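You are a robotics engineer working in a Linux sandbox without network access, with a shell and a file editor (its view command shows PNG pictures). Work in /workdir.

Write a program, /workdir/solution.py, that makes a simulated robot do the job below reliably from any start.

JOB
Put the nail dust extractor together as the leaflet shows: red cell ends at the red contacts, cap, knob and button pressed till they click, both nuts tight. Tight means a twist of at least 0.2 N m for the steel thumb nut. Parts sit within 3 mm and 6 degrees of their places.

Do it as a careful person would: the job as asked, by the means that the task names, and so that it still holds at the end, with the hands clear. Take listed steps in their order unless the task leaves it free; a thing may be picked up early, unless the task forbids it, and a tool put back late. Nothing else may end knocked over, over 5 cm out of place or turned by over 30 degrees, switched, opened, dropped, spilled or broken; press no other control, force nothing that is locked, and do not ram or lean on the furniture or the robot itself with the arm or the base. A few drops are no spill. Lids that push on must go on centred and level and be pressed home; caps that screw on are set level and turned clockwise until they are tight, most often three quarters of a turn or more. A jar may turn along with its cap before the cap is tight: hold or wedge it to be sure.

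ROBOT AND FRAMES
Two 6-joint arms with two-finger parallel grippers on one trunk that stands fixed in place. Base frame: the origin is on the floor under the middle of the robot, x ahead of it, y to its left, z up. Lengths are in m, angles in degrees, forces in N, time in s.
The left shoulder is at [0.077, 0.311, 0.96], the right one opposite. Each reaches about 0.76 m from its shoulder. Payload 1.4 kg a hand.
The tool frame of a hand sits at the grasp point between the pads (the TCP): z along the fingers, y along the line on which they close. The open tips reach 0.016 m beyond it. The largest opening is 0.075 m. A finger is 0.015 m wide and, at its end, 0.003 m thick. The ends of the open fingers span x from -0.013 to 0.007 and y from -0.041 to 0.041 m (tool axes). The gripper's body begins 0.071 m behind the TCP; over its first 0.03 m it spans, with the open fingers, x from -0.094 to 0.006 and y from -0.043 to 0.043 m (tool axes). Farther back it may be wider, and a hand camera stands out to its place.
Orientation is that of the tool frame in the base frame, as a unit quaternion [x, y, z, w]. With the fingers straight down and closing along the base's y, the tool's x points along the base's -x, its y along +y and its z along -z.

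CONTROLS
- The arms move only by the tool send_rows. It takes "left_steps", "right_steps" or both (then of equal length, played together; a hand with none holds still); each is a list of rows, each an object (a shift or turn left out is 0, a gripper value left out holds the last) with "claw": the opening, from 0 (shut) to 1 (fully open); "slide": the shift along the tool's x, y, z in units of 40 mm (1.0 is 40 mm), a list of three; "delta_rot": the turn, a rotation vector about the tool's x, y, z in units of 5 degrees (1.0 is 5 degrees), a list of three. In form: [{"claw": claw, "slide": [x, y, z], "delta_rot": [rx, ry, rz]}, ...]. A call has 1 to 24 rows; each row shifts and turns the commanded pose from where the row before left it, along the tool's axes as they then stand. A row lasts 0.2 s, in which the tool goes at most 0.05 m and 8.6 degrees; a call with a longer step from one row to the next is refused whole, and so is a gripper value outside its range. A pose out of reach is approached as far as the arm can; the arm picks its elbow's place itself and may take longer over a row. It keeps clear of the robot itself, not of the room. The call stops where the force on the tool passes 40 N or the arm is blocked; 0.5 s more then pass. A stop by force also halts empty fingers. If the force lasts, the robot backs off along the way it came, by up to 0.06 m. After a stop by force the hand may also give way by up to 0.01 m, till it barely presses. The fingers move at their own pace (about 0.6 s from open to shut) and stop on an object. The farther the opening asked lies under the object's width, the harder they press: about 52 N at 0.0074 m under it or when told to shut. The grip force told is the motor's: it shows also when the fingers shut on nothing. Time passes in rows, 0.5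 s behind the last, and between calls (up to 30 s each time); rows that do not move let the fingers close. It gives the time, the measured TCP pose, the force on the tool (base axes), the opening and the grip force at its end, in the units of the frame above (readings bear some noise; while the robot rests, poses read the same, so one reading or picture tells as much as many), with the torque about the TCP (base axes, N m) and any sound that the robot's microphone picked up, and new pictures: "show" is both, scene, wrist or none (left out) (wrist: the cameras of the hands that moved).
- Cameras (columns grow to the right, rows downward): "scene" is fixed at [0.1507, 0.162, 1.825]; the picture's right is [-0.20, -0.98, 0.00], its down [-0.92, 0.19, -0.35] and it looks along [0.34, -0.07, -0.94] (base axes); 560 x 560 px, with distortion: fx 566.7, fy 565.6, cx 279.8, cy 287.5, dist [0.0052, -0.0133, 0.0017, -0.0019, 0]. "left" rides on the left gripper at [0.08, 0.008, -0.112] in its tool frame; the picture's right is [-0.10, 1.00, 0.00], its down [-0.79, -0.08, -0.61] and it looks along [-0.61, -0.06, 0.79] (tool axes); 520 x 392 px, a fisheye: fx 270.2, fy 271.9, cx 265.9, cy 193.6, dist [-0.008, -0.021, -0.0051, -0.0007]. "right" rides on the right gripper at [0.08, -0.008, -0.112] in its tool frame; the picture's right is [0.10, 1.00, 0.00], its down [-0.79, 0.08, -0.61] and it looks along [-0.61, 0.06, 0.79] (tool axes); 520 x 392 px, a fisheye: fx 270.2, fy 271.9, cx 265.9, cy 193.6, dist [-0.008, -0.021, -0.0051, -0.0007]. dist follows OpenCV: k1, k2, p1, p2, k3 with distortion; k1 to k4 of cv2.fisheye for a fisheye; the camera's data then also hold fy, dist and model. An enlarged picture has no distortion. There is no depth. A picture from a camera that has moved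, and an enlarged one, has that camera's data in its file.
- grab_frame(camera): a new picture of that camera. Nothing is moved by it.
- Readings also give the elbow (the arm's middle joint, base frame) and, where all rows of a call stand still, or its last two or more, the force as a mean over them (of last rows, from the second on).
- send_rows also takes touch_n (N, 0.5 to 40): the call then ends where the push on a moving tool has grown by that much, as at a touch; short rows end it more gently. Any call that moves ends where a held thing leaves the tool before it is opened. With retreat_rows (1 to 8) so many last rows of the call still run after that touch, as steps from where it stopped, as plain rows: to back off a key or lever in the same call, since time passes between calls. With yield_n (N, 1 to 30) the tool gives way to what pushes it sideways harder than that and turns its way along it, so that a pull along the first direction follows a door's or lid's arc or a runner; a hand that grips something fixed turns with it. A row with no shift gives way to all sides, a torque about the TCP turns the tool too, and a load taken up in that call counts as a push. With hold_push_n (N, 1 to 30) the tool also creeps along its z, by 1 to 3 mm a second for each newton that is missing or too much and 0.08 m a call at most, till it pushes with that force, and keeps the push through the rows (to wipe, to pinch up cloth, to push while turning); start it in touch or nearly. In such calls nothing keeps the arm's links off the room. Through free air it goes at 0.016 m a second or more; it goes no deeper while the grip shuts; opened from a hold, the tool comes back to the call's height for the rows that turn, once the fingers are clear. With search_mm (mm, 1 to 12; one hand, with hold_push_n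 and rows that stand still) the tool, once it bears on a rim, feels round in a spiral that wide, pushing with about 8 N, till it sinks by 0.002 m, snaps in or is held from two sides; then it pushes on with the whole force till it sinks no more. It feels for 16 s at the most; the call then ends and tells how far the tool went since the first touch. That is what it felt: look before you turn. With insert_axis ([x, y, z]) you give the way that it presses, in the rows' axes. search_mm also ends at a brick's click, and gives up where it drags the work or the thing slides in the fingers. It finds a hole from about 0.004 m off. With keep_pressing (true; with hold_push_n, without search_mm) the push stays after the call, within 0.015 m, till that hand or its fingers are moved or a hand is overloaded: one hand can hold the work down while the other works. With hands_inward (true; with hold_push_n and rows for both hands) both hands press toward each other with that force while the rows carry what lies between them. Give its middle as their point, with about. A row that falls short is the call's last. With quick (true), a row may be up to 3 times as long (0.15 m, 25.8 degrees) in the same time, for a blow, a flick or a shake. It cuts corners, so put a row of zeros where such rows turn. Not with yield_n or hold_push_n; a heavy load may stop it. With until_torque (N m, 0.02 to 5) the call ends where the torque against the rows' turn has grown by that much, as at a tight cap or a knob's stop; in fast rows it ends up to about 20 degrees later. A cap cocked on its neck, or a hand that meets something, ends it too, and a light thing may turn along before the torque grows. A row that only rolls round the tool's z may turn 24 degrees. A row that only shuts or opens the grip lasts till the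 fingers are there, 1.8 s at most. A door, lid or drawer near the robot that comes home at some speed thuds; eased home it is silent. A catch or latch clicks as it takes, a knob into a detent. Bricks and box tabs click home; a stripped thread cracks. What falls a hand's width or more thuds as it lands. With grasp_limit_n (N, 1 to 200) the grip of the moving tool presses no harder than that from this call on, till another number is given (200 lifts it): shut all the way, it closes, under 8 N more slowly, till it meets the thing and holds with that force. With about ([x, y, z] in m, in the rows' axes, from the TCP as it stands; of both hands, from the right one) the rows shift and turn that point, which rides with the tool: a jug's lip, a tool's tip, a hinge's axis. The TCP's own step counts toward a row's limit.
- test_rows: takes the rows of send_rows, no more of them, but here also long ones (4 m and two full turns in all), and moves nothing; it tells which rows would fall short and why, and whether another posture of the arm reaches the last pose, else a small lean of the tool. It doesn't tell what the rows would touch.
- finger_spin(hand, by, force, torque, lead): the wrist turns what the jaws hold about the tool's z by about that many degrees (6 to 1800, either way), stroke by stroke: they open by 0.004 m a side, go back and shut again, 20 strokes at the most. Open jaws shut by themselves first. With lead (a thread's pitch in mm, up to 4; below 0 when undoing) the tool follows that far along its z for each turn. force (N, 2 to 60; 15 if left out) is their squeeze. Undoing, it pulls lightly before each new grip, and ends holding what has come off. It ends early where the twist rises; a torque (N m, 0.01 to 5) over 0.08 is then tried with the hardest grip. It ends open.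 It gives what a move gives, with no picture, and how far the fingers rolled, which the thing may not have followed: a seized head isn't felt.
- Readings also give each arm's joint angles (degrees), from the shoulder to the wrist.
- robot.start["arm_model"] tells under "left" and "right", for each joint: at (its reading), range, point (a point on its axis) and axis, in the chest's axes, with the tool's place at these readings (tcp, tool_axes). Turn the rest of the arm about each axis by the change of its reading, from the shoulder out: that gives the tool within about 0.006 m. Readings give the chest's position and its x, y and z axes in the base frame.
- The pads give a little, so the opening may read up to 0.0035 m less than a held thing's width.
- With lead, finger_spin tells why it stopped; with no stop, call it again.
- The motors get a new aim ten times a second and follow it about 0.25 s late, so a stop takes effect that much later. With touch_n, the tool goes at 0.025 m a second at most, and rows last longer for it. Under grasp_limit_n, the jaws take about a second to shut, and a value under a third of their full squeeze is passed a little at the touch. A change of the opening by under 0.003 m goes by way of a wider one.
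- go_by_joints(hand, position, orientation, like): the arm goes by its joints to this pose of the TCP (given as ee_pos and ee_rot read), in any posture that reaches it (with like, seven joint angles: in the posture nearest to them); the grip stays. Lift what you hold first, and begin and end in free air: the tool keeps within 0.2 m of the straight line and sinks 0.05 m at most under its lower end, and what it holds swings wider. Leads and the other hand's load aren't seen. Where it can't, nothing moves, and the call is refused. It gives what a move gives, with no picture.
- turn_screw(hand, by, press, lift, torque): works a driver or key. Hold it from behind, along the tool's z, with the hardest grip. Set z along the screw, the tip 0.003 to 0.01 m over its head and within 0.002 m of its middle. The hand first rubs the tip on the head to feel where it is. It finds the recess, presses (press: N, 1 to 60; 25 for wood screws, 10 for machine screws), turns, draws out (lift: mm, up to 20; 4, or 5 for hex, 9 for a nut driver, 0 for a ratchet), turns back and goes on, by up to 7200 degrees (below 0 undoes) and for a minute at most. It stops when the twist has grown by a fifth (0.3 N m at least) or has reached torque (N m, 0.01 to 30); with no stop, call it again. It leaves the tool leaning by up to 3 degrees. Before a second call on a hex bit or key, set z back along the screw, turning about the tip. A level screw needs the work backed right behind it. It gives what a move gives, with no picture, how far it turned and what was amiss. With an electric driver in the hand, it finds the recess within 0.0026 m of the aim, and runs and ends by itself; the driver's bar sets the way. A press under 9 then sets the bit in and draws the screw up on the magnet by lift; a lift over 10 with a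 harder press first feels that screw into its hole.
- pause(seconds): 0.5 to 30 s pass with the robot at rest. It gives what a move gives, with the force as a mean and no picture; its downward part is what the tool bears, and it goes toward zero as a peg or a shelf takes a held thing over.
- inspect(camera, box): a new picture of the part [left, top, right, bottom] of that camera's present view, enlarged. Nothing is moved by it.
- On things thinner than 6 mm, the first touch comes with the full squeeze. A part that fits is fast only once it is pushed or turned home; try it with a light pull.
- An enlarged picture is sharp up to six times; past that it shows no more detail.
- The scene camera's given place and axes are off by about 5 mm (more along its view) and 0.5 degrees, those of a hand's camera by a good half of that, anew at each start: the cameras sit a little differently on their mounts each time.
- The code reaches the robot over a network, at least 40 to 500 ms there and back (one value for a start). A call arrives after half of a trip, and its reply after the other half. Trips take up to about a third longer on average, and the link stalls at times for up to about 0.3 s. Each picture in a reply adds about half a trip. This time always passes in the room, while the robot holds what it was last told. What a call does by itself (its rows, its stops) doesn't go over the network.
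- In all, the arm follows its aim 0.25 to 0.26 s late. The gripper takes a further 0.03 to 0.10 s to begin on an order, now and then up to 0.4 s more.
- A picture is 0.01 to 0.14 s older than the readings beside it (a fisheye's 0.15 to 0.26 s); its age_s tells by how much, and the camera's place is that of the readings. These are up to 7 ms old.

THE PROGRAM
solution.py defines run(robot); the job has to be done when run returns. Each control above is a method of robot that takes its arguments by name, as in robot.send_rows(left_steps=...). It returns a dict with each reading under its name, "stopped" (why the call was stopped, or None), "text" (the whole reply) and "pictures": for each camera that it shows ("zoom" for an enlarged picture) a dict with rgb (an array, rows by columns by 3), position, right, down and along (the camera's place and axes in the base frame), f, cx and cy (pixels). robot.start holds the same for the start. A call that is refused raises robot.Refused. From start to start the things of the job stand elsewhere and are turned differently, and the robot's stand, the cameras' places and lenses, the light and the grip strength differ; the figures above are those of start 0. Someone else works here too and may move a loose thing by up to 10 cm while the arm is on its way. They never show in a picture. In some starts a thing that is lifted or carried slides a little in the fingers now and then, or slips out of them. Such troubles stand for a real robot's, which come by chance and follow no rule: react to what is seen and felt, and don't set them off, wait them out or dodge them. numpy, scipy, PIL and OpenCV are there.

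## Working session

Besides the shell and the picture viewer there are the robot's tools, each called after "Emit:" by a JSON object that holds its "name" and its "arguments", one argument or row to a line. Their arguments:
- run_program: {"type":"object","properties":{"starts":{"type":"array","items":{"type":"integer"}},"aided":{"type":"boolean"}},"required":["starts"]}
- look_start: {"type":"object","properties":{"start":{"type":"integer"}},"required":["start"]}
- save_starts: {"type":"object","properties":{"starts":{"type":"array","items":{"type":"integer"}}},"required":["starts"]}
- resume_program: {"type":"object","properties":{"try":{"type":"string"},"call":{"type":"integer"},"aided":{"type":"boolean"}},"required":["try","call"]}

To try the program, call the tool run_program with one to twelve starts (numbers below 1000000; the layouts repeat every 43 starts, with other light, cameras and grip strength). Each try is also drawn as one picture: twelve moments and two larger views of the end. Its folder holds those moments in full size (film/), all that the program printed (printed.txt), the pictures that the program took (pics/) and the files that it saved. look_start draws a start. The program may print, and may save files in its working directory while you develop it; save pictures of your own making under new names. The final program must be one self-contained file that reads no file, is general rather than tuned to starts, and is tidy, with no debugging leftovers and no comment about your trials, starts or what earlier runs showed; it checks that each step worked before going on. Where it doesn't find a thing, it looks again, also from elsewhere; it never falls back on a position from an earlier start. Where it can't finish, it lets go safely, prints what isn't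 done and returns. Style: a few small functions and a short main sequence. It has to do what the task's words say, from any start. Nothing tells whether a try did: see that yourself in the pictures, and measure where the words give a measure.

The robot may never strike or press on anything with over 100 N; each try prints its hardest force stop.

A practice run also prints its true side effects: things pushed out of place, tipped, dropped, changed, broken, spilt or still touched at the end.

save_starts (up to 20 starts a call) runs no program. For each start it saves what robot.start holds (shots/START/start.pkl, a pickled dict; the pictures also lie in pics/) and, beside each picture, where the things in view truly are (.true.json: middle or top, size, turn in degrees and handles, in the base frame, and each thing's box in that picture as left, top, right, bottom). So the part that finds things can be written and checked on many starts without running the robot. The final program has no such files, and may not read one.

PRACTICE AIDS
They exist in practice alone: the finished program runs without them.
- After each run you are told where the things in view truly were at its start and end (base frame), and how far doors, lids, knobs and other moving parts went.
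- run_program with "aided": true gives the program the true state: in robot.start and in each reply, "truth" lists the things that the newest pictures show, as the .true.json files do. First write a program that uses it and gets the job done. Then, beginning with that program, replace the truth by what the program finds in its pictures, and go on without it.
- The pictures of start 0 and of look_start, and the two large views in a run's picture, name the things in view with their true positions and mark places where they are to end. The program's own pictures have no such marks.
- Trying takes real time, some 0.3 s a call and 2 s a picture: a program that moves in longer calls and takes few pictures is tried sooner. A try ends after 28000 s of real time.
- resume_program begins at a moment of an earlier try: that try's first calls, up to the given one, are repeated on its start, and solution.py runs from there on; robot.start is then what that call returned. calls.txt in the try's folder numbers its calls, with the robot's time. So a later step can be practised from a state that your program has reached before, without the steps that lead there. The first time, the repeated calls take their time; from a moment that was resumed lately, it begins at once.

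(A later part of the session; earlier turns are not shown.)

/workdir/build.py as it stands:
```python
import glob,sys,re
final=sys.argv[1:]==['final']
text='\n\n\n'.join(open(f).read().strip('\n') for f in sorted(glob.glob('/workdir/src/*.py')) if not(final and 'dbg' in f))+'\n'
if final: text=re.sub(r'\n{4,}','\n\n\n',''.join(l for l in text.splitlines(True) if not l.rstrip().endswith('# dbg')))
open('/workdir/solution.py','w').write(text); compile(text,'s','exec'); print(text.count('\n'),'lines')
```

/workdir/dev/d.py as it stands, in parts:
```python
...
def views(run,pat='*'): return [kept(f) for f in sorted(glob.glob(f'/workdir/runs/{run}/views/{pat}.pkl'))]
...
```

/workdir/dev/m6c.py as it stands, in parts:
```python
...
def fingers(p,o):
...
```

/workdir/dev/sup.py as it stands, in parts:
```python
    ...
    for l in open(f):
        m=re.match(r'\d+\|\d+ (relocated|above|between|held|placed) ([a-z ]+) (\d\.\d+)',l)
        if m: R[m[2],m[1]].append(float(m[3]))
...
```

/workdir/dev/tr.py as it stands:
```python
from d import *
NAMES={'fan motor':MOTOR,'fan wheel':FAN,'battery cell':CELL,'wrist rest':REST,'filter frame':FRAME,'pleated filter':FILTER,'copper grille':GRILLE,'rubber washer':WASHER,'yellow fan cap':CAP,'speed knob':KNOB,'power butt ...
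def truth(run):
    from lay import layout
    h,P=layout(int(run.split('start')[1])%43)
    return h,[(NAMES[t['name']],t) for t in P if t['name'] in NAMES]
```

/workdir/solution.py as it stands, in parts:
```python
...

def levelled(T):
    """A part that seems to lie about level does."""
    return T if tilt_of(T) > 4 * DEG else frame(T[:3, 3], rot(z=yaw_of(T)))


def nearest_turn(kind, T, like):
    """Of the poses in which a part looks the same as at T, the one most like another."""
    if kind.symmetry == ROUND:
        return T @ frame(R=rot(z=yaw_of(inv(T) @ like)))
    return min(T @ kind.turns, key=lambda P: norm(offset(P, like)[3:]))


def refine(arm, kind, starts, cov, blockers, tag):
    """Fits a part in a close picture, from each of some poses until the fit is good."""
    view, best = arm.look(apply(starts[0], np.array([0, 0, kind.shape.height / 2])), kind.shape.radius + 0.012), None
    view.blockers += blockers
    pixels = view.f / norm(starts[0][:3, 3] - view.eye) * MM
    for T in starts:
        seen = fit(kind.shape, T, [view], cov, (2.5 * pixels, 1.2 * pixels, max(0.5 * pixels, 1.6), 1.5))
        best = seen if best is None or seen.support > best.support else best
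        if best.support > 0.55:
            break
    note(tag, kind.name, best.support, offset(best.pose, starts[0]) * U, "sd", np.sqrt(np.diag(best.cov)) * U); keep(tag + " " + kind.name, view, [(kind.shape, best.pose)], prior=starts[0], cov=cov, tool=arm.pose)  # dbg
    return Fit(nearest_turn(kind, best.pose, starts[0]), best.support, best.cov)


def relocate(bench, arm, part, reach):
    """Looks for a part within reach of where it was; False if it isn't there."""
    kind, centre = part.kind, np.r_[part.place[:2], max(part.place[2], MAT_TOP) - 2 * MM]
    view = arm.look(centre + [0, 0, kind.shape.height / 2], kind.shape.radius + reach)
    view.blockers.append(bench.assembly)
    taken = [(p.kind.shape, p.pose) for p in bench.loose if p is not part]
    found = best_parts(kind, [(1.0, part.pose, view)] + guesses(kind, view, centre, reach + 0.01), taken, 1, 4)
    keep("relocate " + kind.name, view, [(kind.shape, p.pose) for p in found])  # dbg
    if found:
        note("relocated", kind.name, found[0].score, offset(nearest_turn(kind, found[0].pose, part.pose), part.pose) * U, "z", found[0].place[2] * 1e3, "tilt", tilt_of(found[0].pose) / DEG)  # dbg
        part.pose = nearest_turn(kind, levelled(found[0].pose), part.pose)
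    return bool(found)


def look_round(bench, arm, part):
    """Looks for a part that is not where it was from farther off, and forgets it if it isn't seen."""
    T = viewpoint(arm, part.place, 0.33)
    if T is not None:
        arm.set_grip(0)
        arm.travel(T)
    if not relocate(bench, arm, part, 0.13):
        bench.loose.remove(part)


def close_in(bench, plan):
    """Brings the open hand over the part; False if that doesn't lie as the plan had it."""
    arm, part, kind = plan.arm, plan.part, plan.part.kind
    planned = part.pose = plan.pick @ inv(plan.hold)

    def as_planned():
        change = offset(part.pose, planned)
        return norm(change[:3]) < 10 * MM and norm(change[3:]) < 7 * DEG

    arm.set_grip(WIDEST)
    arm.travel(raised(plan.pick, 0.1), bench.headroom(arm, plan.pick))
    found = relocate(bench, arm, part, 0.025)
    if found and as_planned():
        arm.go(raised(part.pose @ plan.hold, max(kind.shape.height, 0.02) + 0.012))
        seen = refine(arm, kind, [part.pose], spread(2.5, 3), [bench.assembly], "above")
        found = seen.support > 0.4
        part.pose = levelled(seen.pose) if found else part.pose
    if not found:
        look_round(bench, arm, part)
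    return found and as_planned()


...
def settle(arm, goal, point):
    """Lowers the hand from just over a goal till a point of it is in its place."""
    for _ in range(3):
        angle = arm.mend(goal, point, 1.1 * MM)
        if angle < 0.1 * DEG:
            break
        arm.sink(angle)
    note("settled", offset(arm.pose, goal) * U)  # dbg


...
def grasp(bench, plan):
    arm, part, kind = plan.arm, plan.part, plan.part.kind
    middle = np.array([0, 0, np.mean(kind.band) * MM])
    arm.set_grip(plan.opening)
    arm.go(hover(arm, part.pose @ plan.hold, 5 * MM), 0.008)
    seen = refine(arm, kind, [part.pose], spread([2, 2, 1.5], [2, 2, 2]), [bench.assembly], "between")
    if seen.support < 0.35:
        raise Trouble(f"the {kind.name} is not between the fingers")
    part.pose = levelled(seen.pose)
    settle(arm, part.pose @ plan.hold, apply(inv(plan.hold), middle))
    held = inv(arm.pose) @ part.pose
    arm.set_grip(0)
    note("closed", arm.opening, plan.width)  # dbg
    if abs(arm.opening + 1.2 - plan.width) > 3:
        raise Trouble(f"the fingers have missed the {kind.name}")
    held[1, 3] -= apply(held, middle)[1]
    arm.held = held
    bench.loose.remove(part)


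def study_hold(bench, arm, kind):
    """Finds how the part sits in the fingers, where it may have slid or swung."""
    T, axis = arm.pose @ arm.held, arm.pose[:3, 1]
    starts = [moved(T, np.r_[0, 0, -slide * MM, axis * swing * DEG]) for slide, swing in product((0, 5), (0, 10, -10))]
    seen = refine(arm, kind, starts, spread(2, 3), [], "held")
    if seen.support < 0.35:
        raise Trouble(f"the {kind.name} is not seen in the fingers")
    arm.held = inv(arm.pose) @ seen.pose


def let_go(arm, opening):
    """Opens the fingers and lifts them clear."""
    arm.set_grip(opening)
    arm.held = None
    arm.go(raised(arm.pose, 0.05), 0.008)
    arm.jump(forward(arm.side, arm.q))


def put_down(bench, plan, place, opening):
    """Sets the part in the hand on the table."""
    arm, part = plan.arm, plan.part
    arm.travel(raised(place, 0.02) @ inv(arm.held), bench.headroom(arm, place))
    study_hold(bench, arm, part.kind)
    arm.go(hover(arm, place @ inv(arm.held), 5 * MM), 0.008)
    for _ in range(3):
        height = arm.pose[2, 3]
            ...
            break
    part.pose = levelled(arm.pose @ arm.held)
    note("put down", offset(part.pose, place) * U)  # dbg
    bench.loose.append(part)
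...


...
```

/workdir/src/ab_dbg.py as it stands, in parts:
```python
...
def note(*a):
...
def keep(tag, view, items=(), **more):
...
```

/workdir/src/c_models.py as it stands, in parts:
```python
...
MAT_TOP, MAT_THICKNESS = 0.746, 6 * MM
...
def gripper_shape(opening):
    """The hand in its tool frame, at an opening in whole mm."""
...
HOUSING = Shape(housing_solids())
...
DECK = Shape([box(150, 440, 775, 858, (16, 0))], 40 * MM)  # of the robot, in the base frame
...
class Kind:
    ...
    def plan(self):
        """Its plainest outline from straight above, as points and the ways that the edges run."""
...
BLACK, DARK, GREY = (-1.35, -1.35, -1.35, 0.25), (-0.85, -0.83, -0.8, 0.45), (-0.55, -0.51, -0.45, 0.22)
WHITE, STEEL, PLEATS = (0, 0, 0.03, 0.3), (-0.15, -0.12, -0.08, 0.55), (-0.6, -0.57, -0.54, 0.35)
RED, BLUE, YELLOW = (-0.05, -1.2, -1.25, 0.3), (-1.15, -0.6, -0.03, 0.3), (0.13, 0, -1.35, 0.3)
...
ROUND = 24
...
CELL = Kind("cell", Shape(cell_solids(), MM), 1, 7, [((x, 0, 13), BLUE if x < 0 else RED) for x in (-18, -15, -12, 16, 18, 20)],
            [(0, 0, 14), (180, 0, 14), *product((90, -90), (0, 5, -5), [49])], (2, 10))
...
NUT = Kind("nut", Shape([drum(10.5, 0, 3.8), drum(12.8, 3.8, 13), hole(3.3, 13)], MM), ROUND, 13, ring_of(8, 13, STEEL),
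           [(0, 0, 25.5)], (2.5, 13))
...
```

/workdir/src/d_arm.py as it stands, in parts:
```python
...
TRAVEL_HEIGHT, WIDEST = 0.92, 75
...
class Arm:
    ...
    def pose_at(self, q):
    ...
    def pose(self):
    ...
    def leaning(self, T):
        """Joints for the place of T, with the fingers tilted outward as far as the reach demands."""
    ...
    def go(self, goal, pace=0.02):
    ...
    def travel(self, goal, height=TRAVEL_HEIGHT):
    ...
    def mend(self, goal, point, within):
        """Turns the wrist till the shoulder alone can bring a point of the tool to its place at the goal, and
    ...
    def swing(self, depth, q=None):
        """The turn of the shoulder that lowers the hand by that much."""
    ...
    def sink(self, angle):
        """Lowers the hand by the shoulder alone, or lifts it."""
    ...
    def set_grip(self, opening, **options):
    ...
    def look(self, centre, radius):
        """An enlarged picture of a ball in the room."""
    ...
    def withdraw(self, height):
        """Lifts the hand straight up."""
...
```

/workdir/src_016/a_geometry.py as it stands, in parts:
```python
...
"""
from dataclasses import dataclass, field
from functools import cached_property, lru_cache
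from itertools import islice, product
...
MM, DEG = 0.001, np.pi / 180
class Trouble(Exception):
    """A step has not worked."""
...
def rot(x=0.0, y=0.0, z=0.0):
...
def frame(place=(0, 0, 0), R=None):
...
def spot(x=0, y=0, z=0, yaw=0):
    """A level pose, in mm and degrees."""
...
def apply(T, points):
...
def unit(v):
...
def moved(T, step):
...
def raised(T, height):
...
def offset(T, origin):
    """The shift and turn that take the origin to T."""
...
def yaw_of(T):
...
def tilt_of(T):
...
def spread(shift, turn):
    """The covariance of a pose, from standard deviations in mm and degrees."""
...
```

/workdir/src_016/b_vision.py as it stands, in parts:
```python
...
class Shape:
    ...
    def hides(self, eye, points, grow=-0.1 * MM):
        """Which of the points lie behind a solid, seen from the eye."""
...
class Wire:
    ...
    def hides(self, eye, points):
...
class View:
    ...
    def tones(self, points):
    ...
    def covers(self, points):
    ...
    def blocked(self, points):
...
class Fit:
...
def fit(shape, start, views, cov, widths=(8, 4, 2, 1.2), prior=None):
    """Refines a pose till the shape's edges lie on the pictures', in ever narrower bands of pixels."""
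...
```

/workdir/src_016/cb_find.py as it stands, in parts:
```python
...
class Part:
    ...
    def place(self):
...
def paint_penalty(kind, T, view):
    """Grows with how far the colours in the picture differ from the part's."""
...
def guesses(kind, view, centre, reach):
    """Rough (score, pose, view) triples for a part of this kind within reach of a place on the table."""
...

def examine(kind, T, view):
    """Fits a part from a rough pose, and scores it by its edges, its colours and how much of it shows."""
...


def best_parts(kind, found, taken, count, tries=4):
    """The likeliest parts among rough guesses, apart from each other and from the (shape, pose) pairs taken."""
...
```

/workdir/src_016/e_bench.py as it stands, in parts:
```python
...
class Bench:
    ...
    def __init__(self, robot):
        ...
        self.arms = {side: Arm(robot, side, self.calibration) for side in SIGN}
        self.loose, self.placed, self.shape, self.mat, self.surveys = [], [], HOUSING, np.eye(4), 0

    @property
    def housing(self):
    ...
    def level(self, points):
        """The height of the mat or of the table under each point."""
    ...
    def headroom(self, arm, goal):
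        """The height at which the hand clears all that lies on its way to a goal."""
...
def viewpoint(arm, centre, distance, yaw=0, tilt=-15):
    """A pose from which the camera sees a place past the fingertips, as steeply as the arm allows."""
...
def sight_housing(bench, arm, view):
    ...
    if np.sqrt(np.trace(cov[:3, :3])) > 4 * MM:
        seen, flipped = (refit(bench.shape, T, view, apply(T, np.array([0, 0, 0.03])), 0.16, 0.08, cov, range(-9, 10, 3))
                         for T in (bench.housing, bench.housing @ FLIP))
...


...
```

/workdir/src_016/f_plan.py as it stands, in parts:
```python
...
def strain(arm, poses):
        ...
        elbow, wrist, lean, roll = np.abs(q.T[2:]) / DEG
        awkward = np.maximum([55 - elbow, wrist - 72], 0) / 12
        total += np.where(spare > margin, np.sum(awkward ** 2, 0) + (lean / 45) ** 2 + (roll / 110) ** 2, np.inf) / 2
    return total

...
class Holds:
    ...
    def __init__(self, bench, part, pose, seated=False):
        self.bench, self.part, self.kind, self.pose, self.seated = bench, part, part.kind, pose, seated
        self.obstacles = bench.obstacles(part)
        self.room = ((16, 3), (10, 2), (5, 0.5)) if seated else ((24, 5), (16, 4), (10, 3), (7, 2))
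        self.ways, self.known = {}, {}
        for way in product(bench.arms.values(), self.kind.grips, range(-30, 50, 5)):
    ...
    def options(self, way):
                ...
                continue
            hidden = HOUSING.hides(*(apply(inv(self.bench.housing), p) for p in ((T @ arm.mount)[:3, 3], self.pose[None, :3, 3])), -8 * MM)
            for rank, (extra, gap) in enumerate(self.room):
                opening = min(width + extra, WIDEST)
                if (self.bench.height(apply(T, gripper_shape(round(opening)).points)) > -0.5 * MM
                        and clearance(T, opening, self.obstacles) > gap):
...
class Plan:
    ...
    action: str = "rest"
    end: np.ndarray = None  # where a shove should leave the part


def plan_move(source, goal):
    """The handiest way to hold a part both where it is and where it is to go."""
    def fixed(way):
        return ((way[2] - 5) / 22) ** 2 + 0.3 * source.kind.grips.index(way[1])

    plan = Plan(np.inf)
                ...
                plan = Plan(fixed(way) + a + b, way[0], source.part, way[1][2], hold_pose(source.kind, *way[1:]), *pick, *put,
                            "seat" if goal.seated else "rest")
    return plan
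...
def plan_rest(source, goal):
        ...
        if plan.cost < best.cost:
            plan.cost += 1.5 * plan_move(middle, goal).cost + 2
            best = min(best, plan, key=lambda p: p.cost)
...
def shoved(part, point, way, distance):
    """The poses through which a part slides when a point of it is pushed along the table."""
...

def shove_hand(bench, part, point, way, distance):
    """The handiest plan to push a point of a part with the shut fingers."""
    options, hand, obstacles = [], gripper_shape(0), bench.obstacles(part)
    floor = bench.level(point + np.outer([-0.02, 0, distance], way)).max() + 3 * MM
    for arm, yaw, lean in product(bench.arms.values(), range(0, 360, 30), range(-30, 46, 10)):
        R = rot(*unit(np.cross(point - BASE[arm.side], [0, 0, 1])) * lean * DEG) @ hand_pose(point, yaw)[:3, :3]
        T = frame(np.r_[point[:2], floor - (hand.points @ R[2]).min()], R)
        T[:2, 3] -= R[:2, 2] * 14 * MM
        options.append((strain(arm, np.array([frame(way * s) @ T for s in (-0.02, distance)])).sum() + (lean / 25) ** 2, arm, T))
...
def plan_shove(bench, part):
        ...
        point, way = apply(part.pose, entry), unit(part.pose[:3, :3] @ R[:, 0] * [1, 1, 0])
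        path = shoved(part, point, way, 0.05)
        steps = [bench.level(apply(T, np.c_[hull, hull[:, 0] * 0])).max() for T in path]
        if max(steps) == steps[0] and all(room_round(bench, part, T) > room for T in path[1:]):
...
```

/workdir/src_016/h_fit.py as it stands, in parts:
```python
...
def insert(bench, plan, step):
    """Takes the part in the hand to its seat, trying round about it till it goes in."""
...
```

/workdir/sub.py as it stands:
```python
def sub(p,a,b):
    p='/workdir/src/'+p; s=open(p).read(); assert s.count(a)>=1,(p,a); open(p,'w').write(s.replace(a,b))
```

View /tmp/m.png

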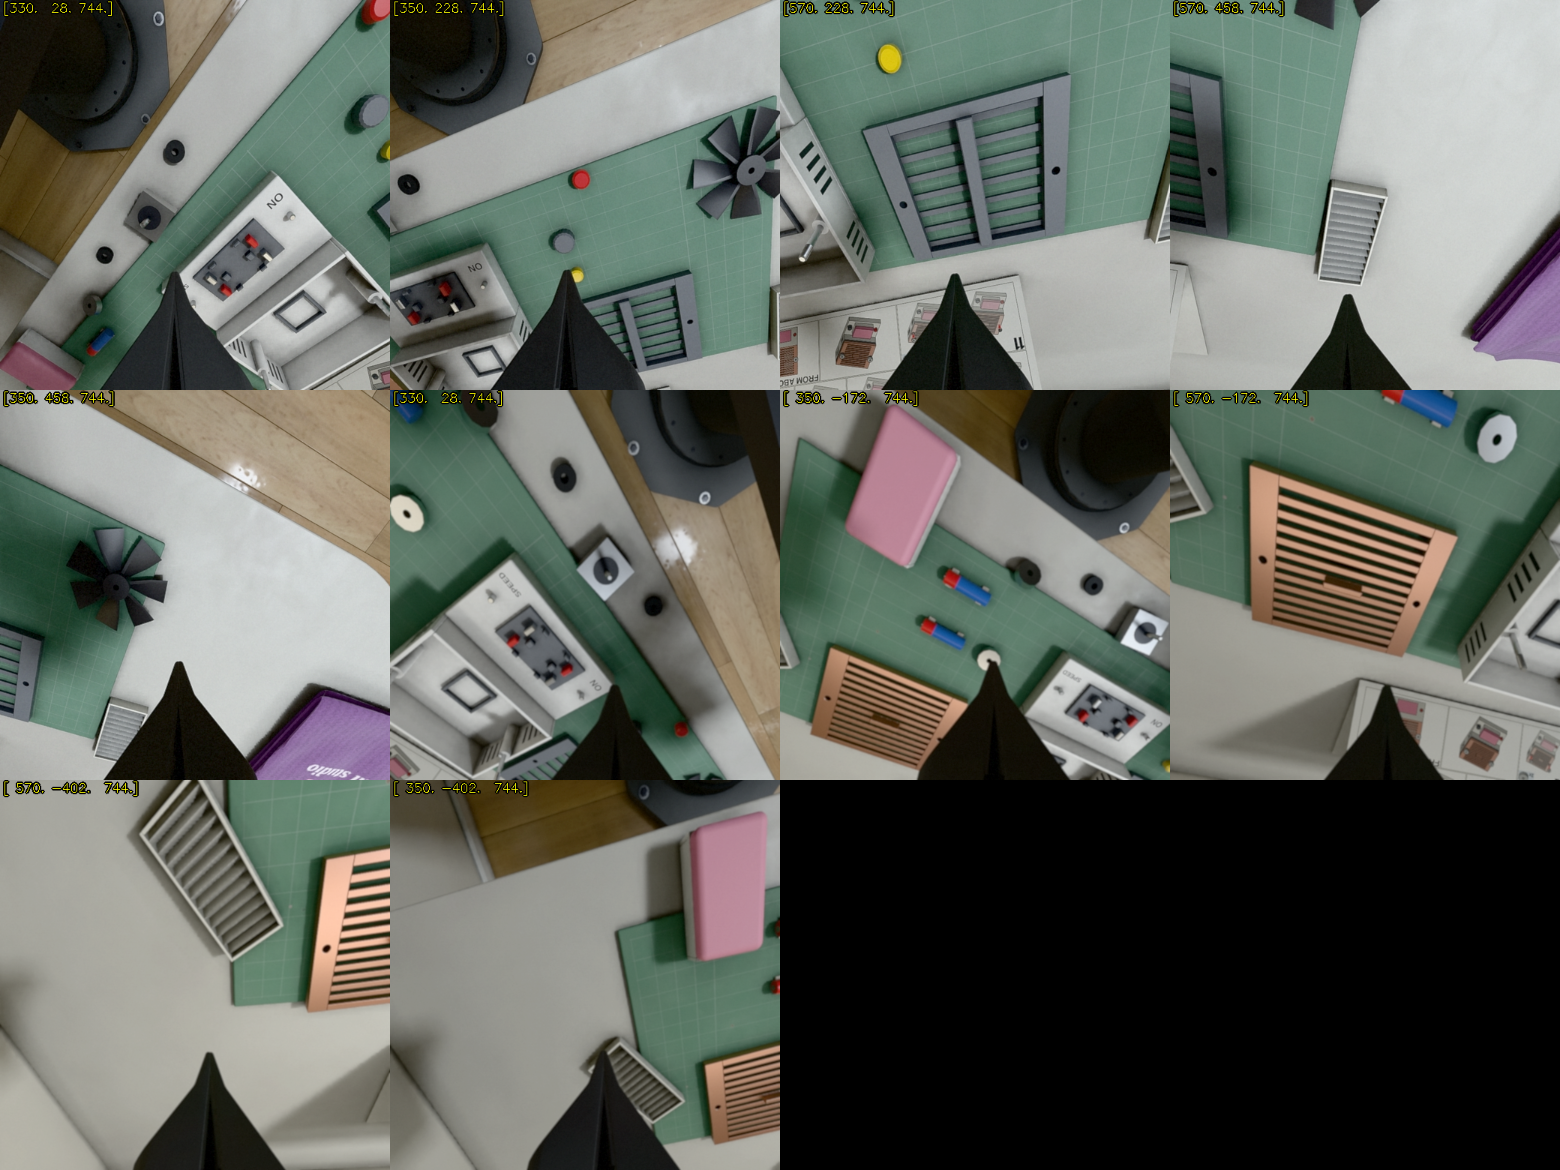

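```bash
cd /workdir; python - <<'EOF'
from sub import sub
sub('c_models.py','(-0.15, -0.12, -0.08, 0.55)','(-0.3, -0.29, -0.28, 0.9)')
EOF
python build.py; cd dev; cat > /tmp/n7.py <<'EOF'
import sys; sys.path.insert(0,'/workdir/dev')
from tr import *
run='016_start7'
V=views(run,'0[012]?_survey'); H=V[-1]['housing']
for half in (V[:len(V)//2],V[len(V)//2:]):
    w=np.median([np.log(np.percentile(v['view'].smooth,90,axis=(0,1))) for v in half],0)
    for v in half: v['view'].white=w; v['view'].blockers=v['view'].blockers[:1]+[(HOUSING,H)]
G=sorted([g for v in V for g in guesses(NUT,v['view'],np.r_[v['centre'][:2],.744],.19)],key=lambda g:-g[0])
for i,(sc,T,view) in enumerate(G):
  if norm(T[:2,3]-[.31,-.135])<.03:
    p=examine(NUT,T,view); print(i,'%.2f'%sc,(T[:3,3]*1e3).round(),'%.2f'%p.score,'pen %.2f'%paint_penalty(NUT,p.pose,view), '%.0f'%(tilt_of(p.pose)/DEG),view.tones(apply(p.pose,np.array([q for q,_ in NUT.paint])*MM)).mean(0)-view.white)
EOF
python /tmp/n7.py;  python f1.py 016_start7
```

```text
1812 lines
14 0.46 [ 307. -143.  744.] 0.40 pen 0.08 2 [-1.32 -1.2  -1.28]
20 0.37 [ 310. -139.  744.] 0.53 pen 0.11 15 [-1.45 -1.51 -1.6 ]
28 0.33 [ 309. -130.  744.] 0.34 pen 0.11 4 [-1.3  -1.28 -1.41]
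start7 25s fra 64 gri 68 fil 74,62 wri 61,43? fan 68 mot 64 cel 60,57 cap 61 but 71 was 68,68,54? kno 66 nut 76,53? 
```

```bash
cd /workdir; cat > /tmp/e2.py <<'EOF'
from sub import sub
sub('c_models.py','(-0.3, -0.29, -0.28, 0.9)','(-0.5, -0.49, -0.49, 1.0)')
# ---- finder
s=open('/workdir/src/cb_find.py').read()
a=s.index('def examine('); b=s.index('def best_parts(')
s=s[:a]+'''def levelled(T):
    """A part that seems to lie about level does."""
    return T if tilt_of(T) > 4 * DEG else frame(T[:3, 3], rot(z=yaw_of(T)))


def nearest_turn(kind, T, like):
    """Of the poses in which a part looks the same as at T, the one most like another."""
    R = inv(T) @ like
    if kind is CELL:
        return T @ spot(z=7) @ frame(R=rot(x=np.arctan2(R[2, 1] - R[1, 2], R[1, 1] + R[2, 2]))) @ spot(z=-7)
    if kind.symmetry == ROUND:
        return T @ frame(R=rot(z=yaw_of(R)))
    return min(T @ kind.turns, key=lambda P: norm(offset(P, like)[3:]))


def fit_part(kind, T, view, cov, band, slides=(0,)):
    """Fits a part whose edges lie within a band of some mm of where they are expected."""
    pixels = view.f / norm(T[:3, 3] - view.eye) * MM
    widths = np.maximum(np.array([1, 0.5, 0.22, 0]) * band * pixels, 1.45)
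    seen = max((fit(kind.shape, T @ spot(slide), [view], cov, widths) for slide in slides), key=lambda f: f.support)
    return Fit(nearest_turn(kind, seen.pose, T), seen.support, seen.cov)


def share_shown(kind, T, view):
    points = apply(T, kind.shape.points[::len(kind.shape.points) // 60 + 1])
    return np.mean(view.covers(points) & ~view.blocked(points))


def examine(kind, T, view):
    """Fits a part from a rough pose, and scores it by its edges, its colours and how much of it shows."""
    seen = fit_part(kind, T, view, spread([5, 5, 4], [5, 5, 6]), 3, kind.slides)
    doubt = paint_penalty(kind, seen.pose, view) + 0.6 * max(0.7 - share_shown(kind, seen.pose, view), 0)
    return Part(kind, seen.pose, seen.support - doubt)


'''+s[b:]
open('/workdir/src/cb_find.py','w').write(s)
# ---- bench
sub('e_bench.py','''        self.loose, self.placed, self.shape, self.mat, self.surveys = [], [], HOUSING, np.eye(4), 0
''','''        self.loose, self.placed, self.shape, self.mat, self.surveys = [], [], HOUSING, np.eye(4), 0
        self.mishaps = []  # the ways to hold a part that have not worked in this step
''')
sub('e_bench.py','0.16, 0.08, cov, range(-9, 10, 3))','0.16, 0.11, cov, range(-12, 13, 3))')
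# ---- planner
sub('f_plan.py','''        awkward = np.maximum([55 - elbow, wrist - 72], 0) / 12
        total += np.where(spare > margin, np.sum(awkward ** 2, 0) + (lean / 45) ** 2 + (roll / 110) ** 2, np.inf) / 2
''','''        awkward = [np.maximum(55 - elbow, 0) / 9, np.maximum(wrist - 72, 0) / 12, lean / 45, (lean / 50) ** 2, roll / 110]
        total += np.where(spare > margin, np.sum(np.square(awkward), 0), np.inf) / 2
''')
sub('f_plan.py','''        self.obstacles = bench.obstacles(part)
        self.room''','''        self.obstacles = bench.obstacles(part)
        self.bottom = min(bench.height(apply(pose, self.kind.shape.points)), 0) - 0.5 * MM
        self.room''')
sub('f_plan.py','''            hidden = HOUSING.hides(*(apply(inv(self.bench.housing), p) for p in ((T @ arm.mount)[:3, 3], self.pose[None, :3, 3])), -8 * MM)
''','''            eye, middle = (T @ arm.mount)[:3, 3], self.pose[None, :3, 3]
            hidden = DECK.hides(eye, middle) | HOUSING.hides(*(apply(inv(self.bench.housing), p) for p in (eye, middle)), -8 * MM)
''')
sub('f_plan.py','.points)) > -0.5 * MM','.points)) > self.bottom')
sub('f_plan.py','''    end: np.ndarray = None  # where a shove should leave the part
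''','''    way: tuple = None
    end: np.ndarray = None  # where a shove should leave the part
''')
sub('f_plan.py','''        return ((way[2] - 5) / 22) ** 2 + 0.3 * source.kind.grips.index(way[1])
''','''        failures = sum(other[:2] == way[:2] and abs(other[2] - way[2]) < 10 for other in source.bench.mishaps)
        return ((way[2] - 5) / 22) ** 2 + 0.3 * min(source.kind.grips.index(way[1]), 3) + failures
''')
sub('f_plan.py','''"seat" if goal.seated else "rest")''','''"seat" if goal.seated else "rest", way)''')
sub('f_plan.py','''plan.cost += 1.5 * plan_move(middle, goal).cost + 2''','''plan.cost += plan_move(middle, goal).cost + 2''')
sub('f_plan.py','''def shove_hand(bench, part, point, way, distance):
    """The handiest plan to push a point of a part with the shut fingers."""
    options, hand, obstacles = [], gripper_shape(0), bench.obstacles(part)
    floor = bench.level(point + np.outer([-0.02, 0, distance], way)).max() + 3 * MM
''','''def shove_hand(bench, part, point, way, distance):
    """The handiest plan to push a point of a part with the shut fingers, their tips at the point's height."""
    options, hand, obstacles = [], gripper_shape(0), bench.obstacles(part)
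''')
sub('f_plan.py','''        T = frame(np.r_[point[:2], floor - (hand.points @ R[2]).min()], R)
''','''        T = frame(point - [0, 0, (hand.points @ R[2]).min()], R)
''')
sub('f_plan.py','''        path = shoved(part, point, way, 0.05)
''','''        point[2] = bench.level(point + np.outer([-0.02, 0, 0.05], way)).max() + 3 * MM
        path = shoved(part, point, way, 0.05)
''')
s=open('/workdir/src/f_plan.py').read().rstrip('\n')+'''


def plan_nudge(bench, part, seat):
    """A push on that side of a filter which has stayed on the rim of its pocket."""
    outward = np.sign((inv(seat) @ bench.housing)[1, 3] * -1)
    sides = [([59, 0], [0, 9]), ([-59, 0], [0, 9]), ([0, 27 * outward], [25, 0])]
    middle, along = (np.array([*v, 0]) * MM for v in max(sides, key=lambda s: apply(part.pose, np.array([*s[0], 0]) * MM)[2]))
    plans = []
    for share in (0, 1, -1):
        point = np.r_[apply(part.pose, middle + share * along)[:2], seat[2, 3] + 12.5 * MM]
        plans.append(shove_hand(bench, part, point, -seat[:3, :3] @ unit(middle), 7 * MM))
        plans[-1].cost, plans[-1].end, plans[-1].action = plans[-1].cost / 3, seat, "nudge"
    return min(plans, key=lambda p: p.cost)
'''
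open('/workdir/src/f_plan.py','w').write(s)
EOF
python /tmp/e2.py
cat > src/g_move.py <<'EOF'
# ---------------------------------------------------------------- taking parts and putting them down

def close_up(arm, kind, T, blockers):
    view = arm.look(apply(T, np.array([0, 0, kind.shape.height / 2])), kind.shape.radius + 0.012)
    view.blockers += blockers
    return view


def refine(kind, starts, view, cov, enough=0.55):
    """Fits a part from each of some poses in turn, until the fit is good enough."""
    best = Fit(starts[0], 0.0, cov)
    for T in starts:
        if best.support < enough:
            best = max(best, fit_part(kind, T, view, cov, 2.5, kind.slides[:3]), key=lambda f: f.support)
    tag = sys._getframe(1).f_code.co_name; note(tag, kind.name, best.support, offset(best.pose, starts[0]) * U, "shown", share_shown(kind, starts[0], view), "sd", np.sqrt(np.diag(best.cov)) * U); keep(tag + " " + kind.name, view, [(kind.shape, best.pose)], prior=starts[0], cov=cov)  # dbg
    return best


def check_place(bench, arm, part, doubt):
    """Corrects a part's pose by a close picture, unless little of it shows; False if it isn't there."""
    view = close_up(arm, part.kind, part.pose, [bench.assembly])
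    seen = refine(part.kind, [part.pose], view, doubt)
    if share_shown(part.kind, part.pose, view) < 0.25:
        return True
    if seen.support > 0.37:
        part.pose = levelled(seen.pose)
    return seen.support > 0.37


def relocate(bench, arm, part, reach):
    """Looks for a part within reach of where it was; False if it isn't there."""
    kind, centre = part.kind, np.r_[part.place[:2], max(part.place[2], MAT_TOP) - 2 * MM]
    view = arm.look(centre + [0, 0, kind.shape.height / 2], kind.shape.radius + reach)
    view.blockers.append(bench.assembly)
    taken = [(p.kind.shape, p.pose) for p in bench.loose if p is not part]
    found = [p for rough in ([(1.0, part.pose, view)], guesses(kind, view, centre, reach + 0.01))
             for p in best_parts(kind, rough, taken, 1, 3)]
    keep("relocate " + kind.name, view, [(kind.shape, p.pose) for p in found], prior=part.pose)  # dbg
    if found:
        best = max(found, key=lambda p: p.score)
        note("relocated", kind.name, best.score, offset(nearest_turn(kind, best.pose, part.pose), part.pose) * U, "z", best.place[2] * 1e3, "tilt", tilt_of(best.pose) / DEG)  # dbg
        part.pose = levelled(nearest_turn(kind, best.pose, part.pose))
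    return bool(found)


def look_round(bench, arm, part):
    """Looks for a part that is not where it was from farther off, and forgets it if it isn't seen."""
    T = viewpoint(arm, part.place, 0.33)
    if T is not None:
        arm.set_grip(0)
        arm.travel(T)
    if not relocate(bench, arm, part, 0.13):
        note("lost", part.kind.name)  # dbg
        bench.loose.remove(part)


def close_in(bench, plan):
    """Brings the open hand over the part; False if that doesn't lie as the plan had it."""
    arm, part, kind = plan.arm, plan.part, plan.part.kind
    planned = part.pose = plan.pick @ inv(plan.hold)

    def as_planned():
        change = offset(part.pose, planned)
        return norm(change[:3]) < 10 * MM and norm(change[3:]) < 7 * DEG

    arm.set_grip(WIDEST)
    arm.travel(raised(plan.pick, 0.1), bench.headroom(arm, plan.pick))
    found = relocate(bench, arm, part, 0.025)
    if found and as_planned():
        arm.go(raised(part.pose @ plan.hold, max(kind.shape.height, 0.02) + 0.012))
        found = check_place(bench, arm, part, spread(2.5, 3))
    if not found:
        look_round(bench, arm, part)
    return found and as_planned()


def hover(arm, goal, gap=8 * MM):
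    """Goes to where the shoulder alone lowers the tool by about that gap to the goal."""
    q = arm.leaning(goal)
    arm.go(arm.pose_at(q - np.eye(6)[1] * arm.swing(gap, q)), 0.008)


def settle(arm, goal, point):
    """Lowers the hand from just over a goal till a point of it is in its place."""
    for within in np.array([1.1, 1.2, 1.5, 2, 2.5, 3]) * MM:
        angle = arm.mend(goal, point, within)
        if -1.3 * arm.swing(within) < angle < arm.swing(within):
            note("settled", offset(arm.pose, goal) * U)  # dbg
            return
        arm.sink(angle)
    raise Trouble("the hand does not get to its place")


def shove(plan):
    arm, start = plan.arm, plan.part.pose @ plan.hold
    arm.set_grip(0)
    hover(arm, start)
    settle(arm, start, np.array([0, 0, 0.014]))
    plan.part.pose = plan.end
    arm.go(start @ inv(plan.pick) @ plan.put, 0.005)
    arm.go(frame(unit((plan.pick - plan.put)[:3, 3]) * 0.008 + [0, 0, 0.035]) @ arm.pose, 0.008)


def study_hold(arm, plan):
    """Finds how the part sits in the fingers, where it may have slid or swung."""
    kind, T, axis = plan.part.kind, arm.pose @ arm.held, arm.pose[:3, 1]
    starts = [moved(T, np.r_[0, 0, -slide * MM, axis * swing * DEG]) for slide, swing in product((0, 5), (0, 10, -10))]
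    view = close_up(arm, kind, T, [])
    seen = refine(kind, starts, view, spread(2, 3))
    held = inv(arm.pose) @ frame(0.005 * (seen.pose[:3, 3] - view.eye)) @ seen.pose  # blur makes it look nearer
    if seen.support < 0.35 or tilt_of(plan.hold @ held) > 16 * DEG:
        raise Trouble(f"the {kind.name} does not sit well in the fingers")
    arm.held = held


def pick_up(bench, plan):
    arm, part, kind = plan.arm, plan.part, plan.part.kind
    middle = np.array([0, 0, np.mean(kind.band) * MM])
    arm.set_grip(plan.opening)
    hover(arm, part.pose @ plan.hold)
    if not check_place(bench, arm, part, spread([2, 2, 1.5], 2)):
        raise Trouble(f"the {kind.name} is not between the fingers")
    settle(arm, part.pose @ plan.hold, apply(inv(plan.hold), middle))
    held = inv(arm.pose) @ part.pose
    arm.set_grip(0)
    note("closed", arm.opening, plan.width)  # dbg
    if abs(arm.opening + 1.2 - plan.width) > 3:
        raise Trouble(f"the fingers have missed the {kind.name}")
    held[1, 3] -= apply(held, middle)[1]
    arm.held = held
    bench.loose.remove(part)
    arm.go(raised(arm.pose, 0.03), 0.008)
    study_hold(arm, plan)


def let_go(arm, opening):
    """Opens the fingers and lifts them clear."""
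    arm.set_grip(opening)
    arm.held = None
    arm.withdraw(0.05)


def put_down(bench, plan, place, opening):
    """Sets the part in the hand on the table."""
    arm, part = plan.arm, plan.part
    arm.travel(raised(place, 0.025) @ inv(arm.held), bench.headroom(arm, place))
    with suppress(Trouble):
        study_hold(arm, plan)
    hover(arm, place @ inv(arm.held))
    for _ in range(4):
        height = arm.pose[2, 3]
        arm.sink(arm.swing(max((arm.pose @ arm.held)[2, 3] - place[2, 3], 0) + 3 * MM))
        if height - arm.pose[2, 3] < 1.5 * MM:
            break
    part.pose = levelled(arm.pose @ arm.held)
    note("put down", offset(part.pose, place) * U)  # dbg
    bench.loose.append(part)
    let_go(arm, opening)
EOF
python - <<'EOF'
from sub import sub
sub('a_geometry.py','from dataclasses import dataclass, field\n','from contextlib import suppress\nfrom dataclasses import dataclass\n')
EOF
```

```text
(no output)
```

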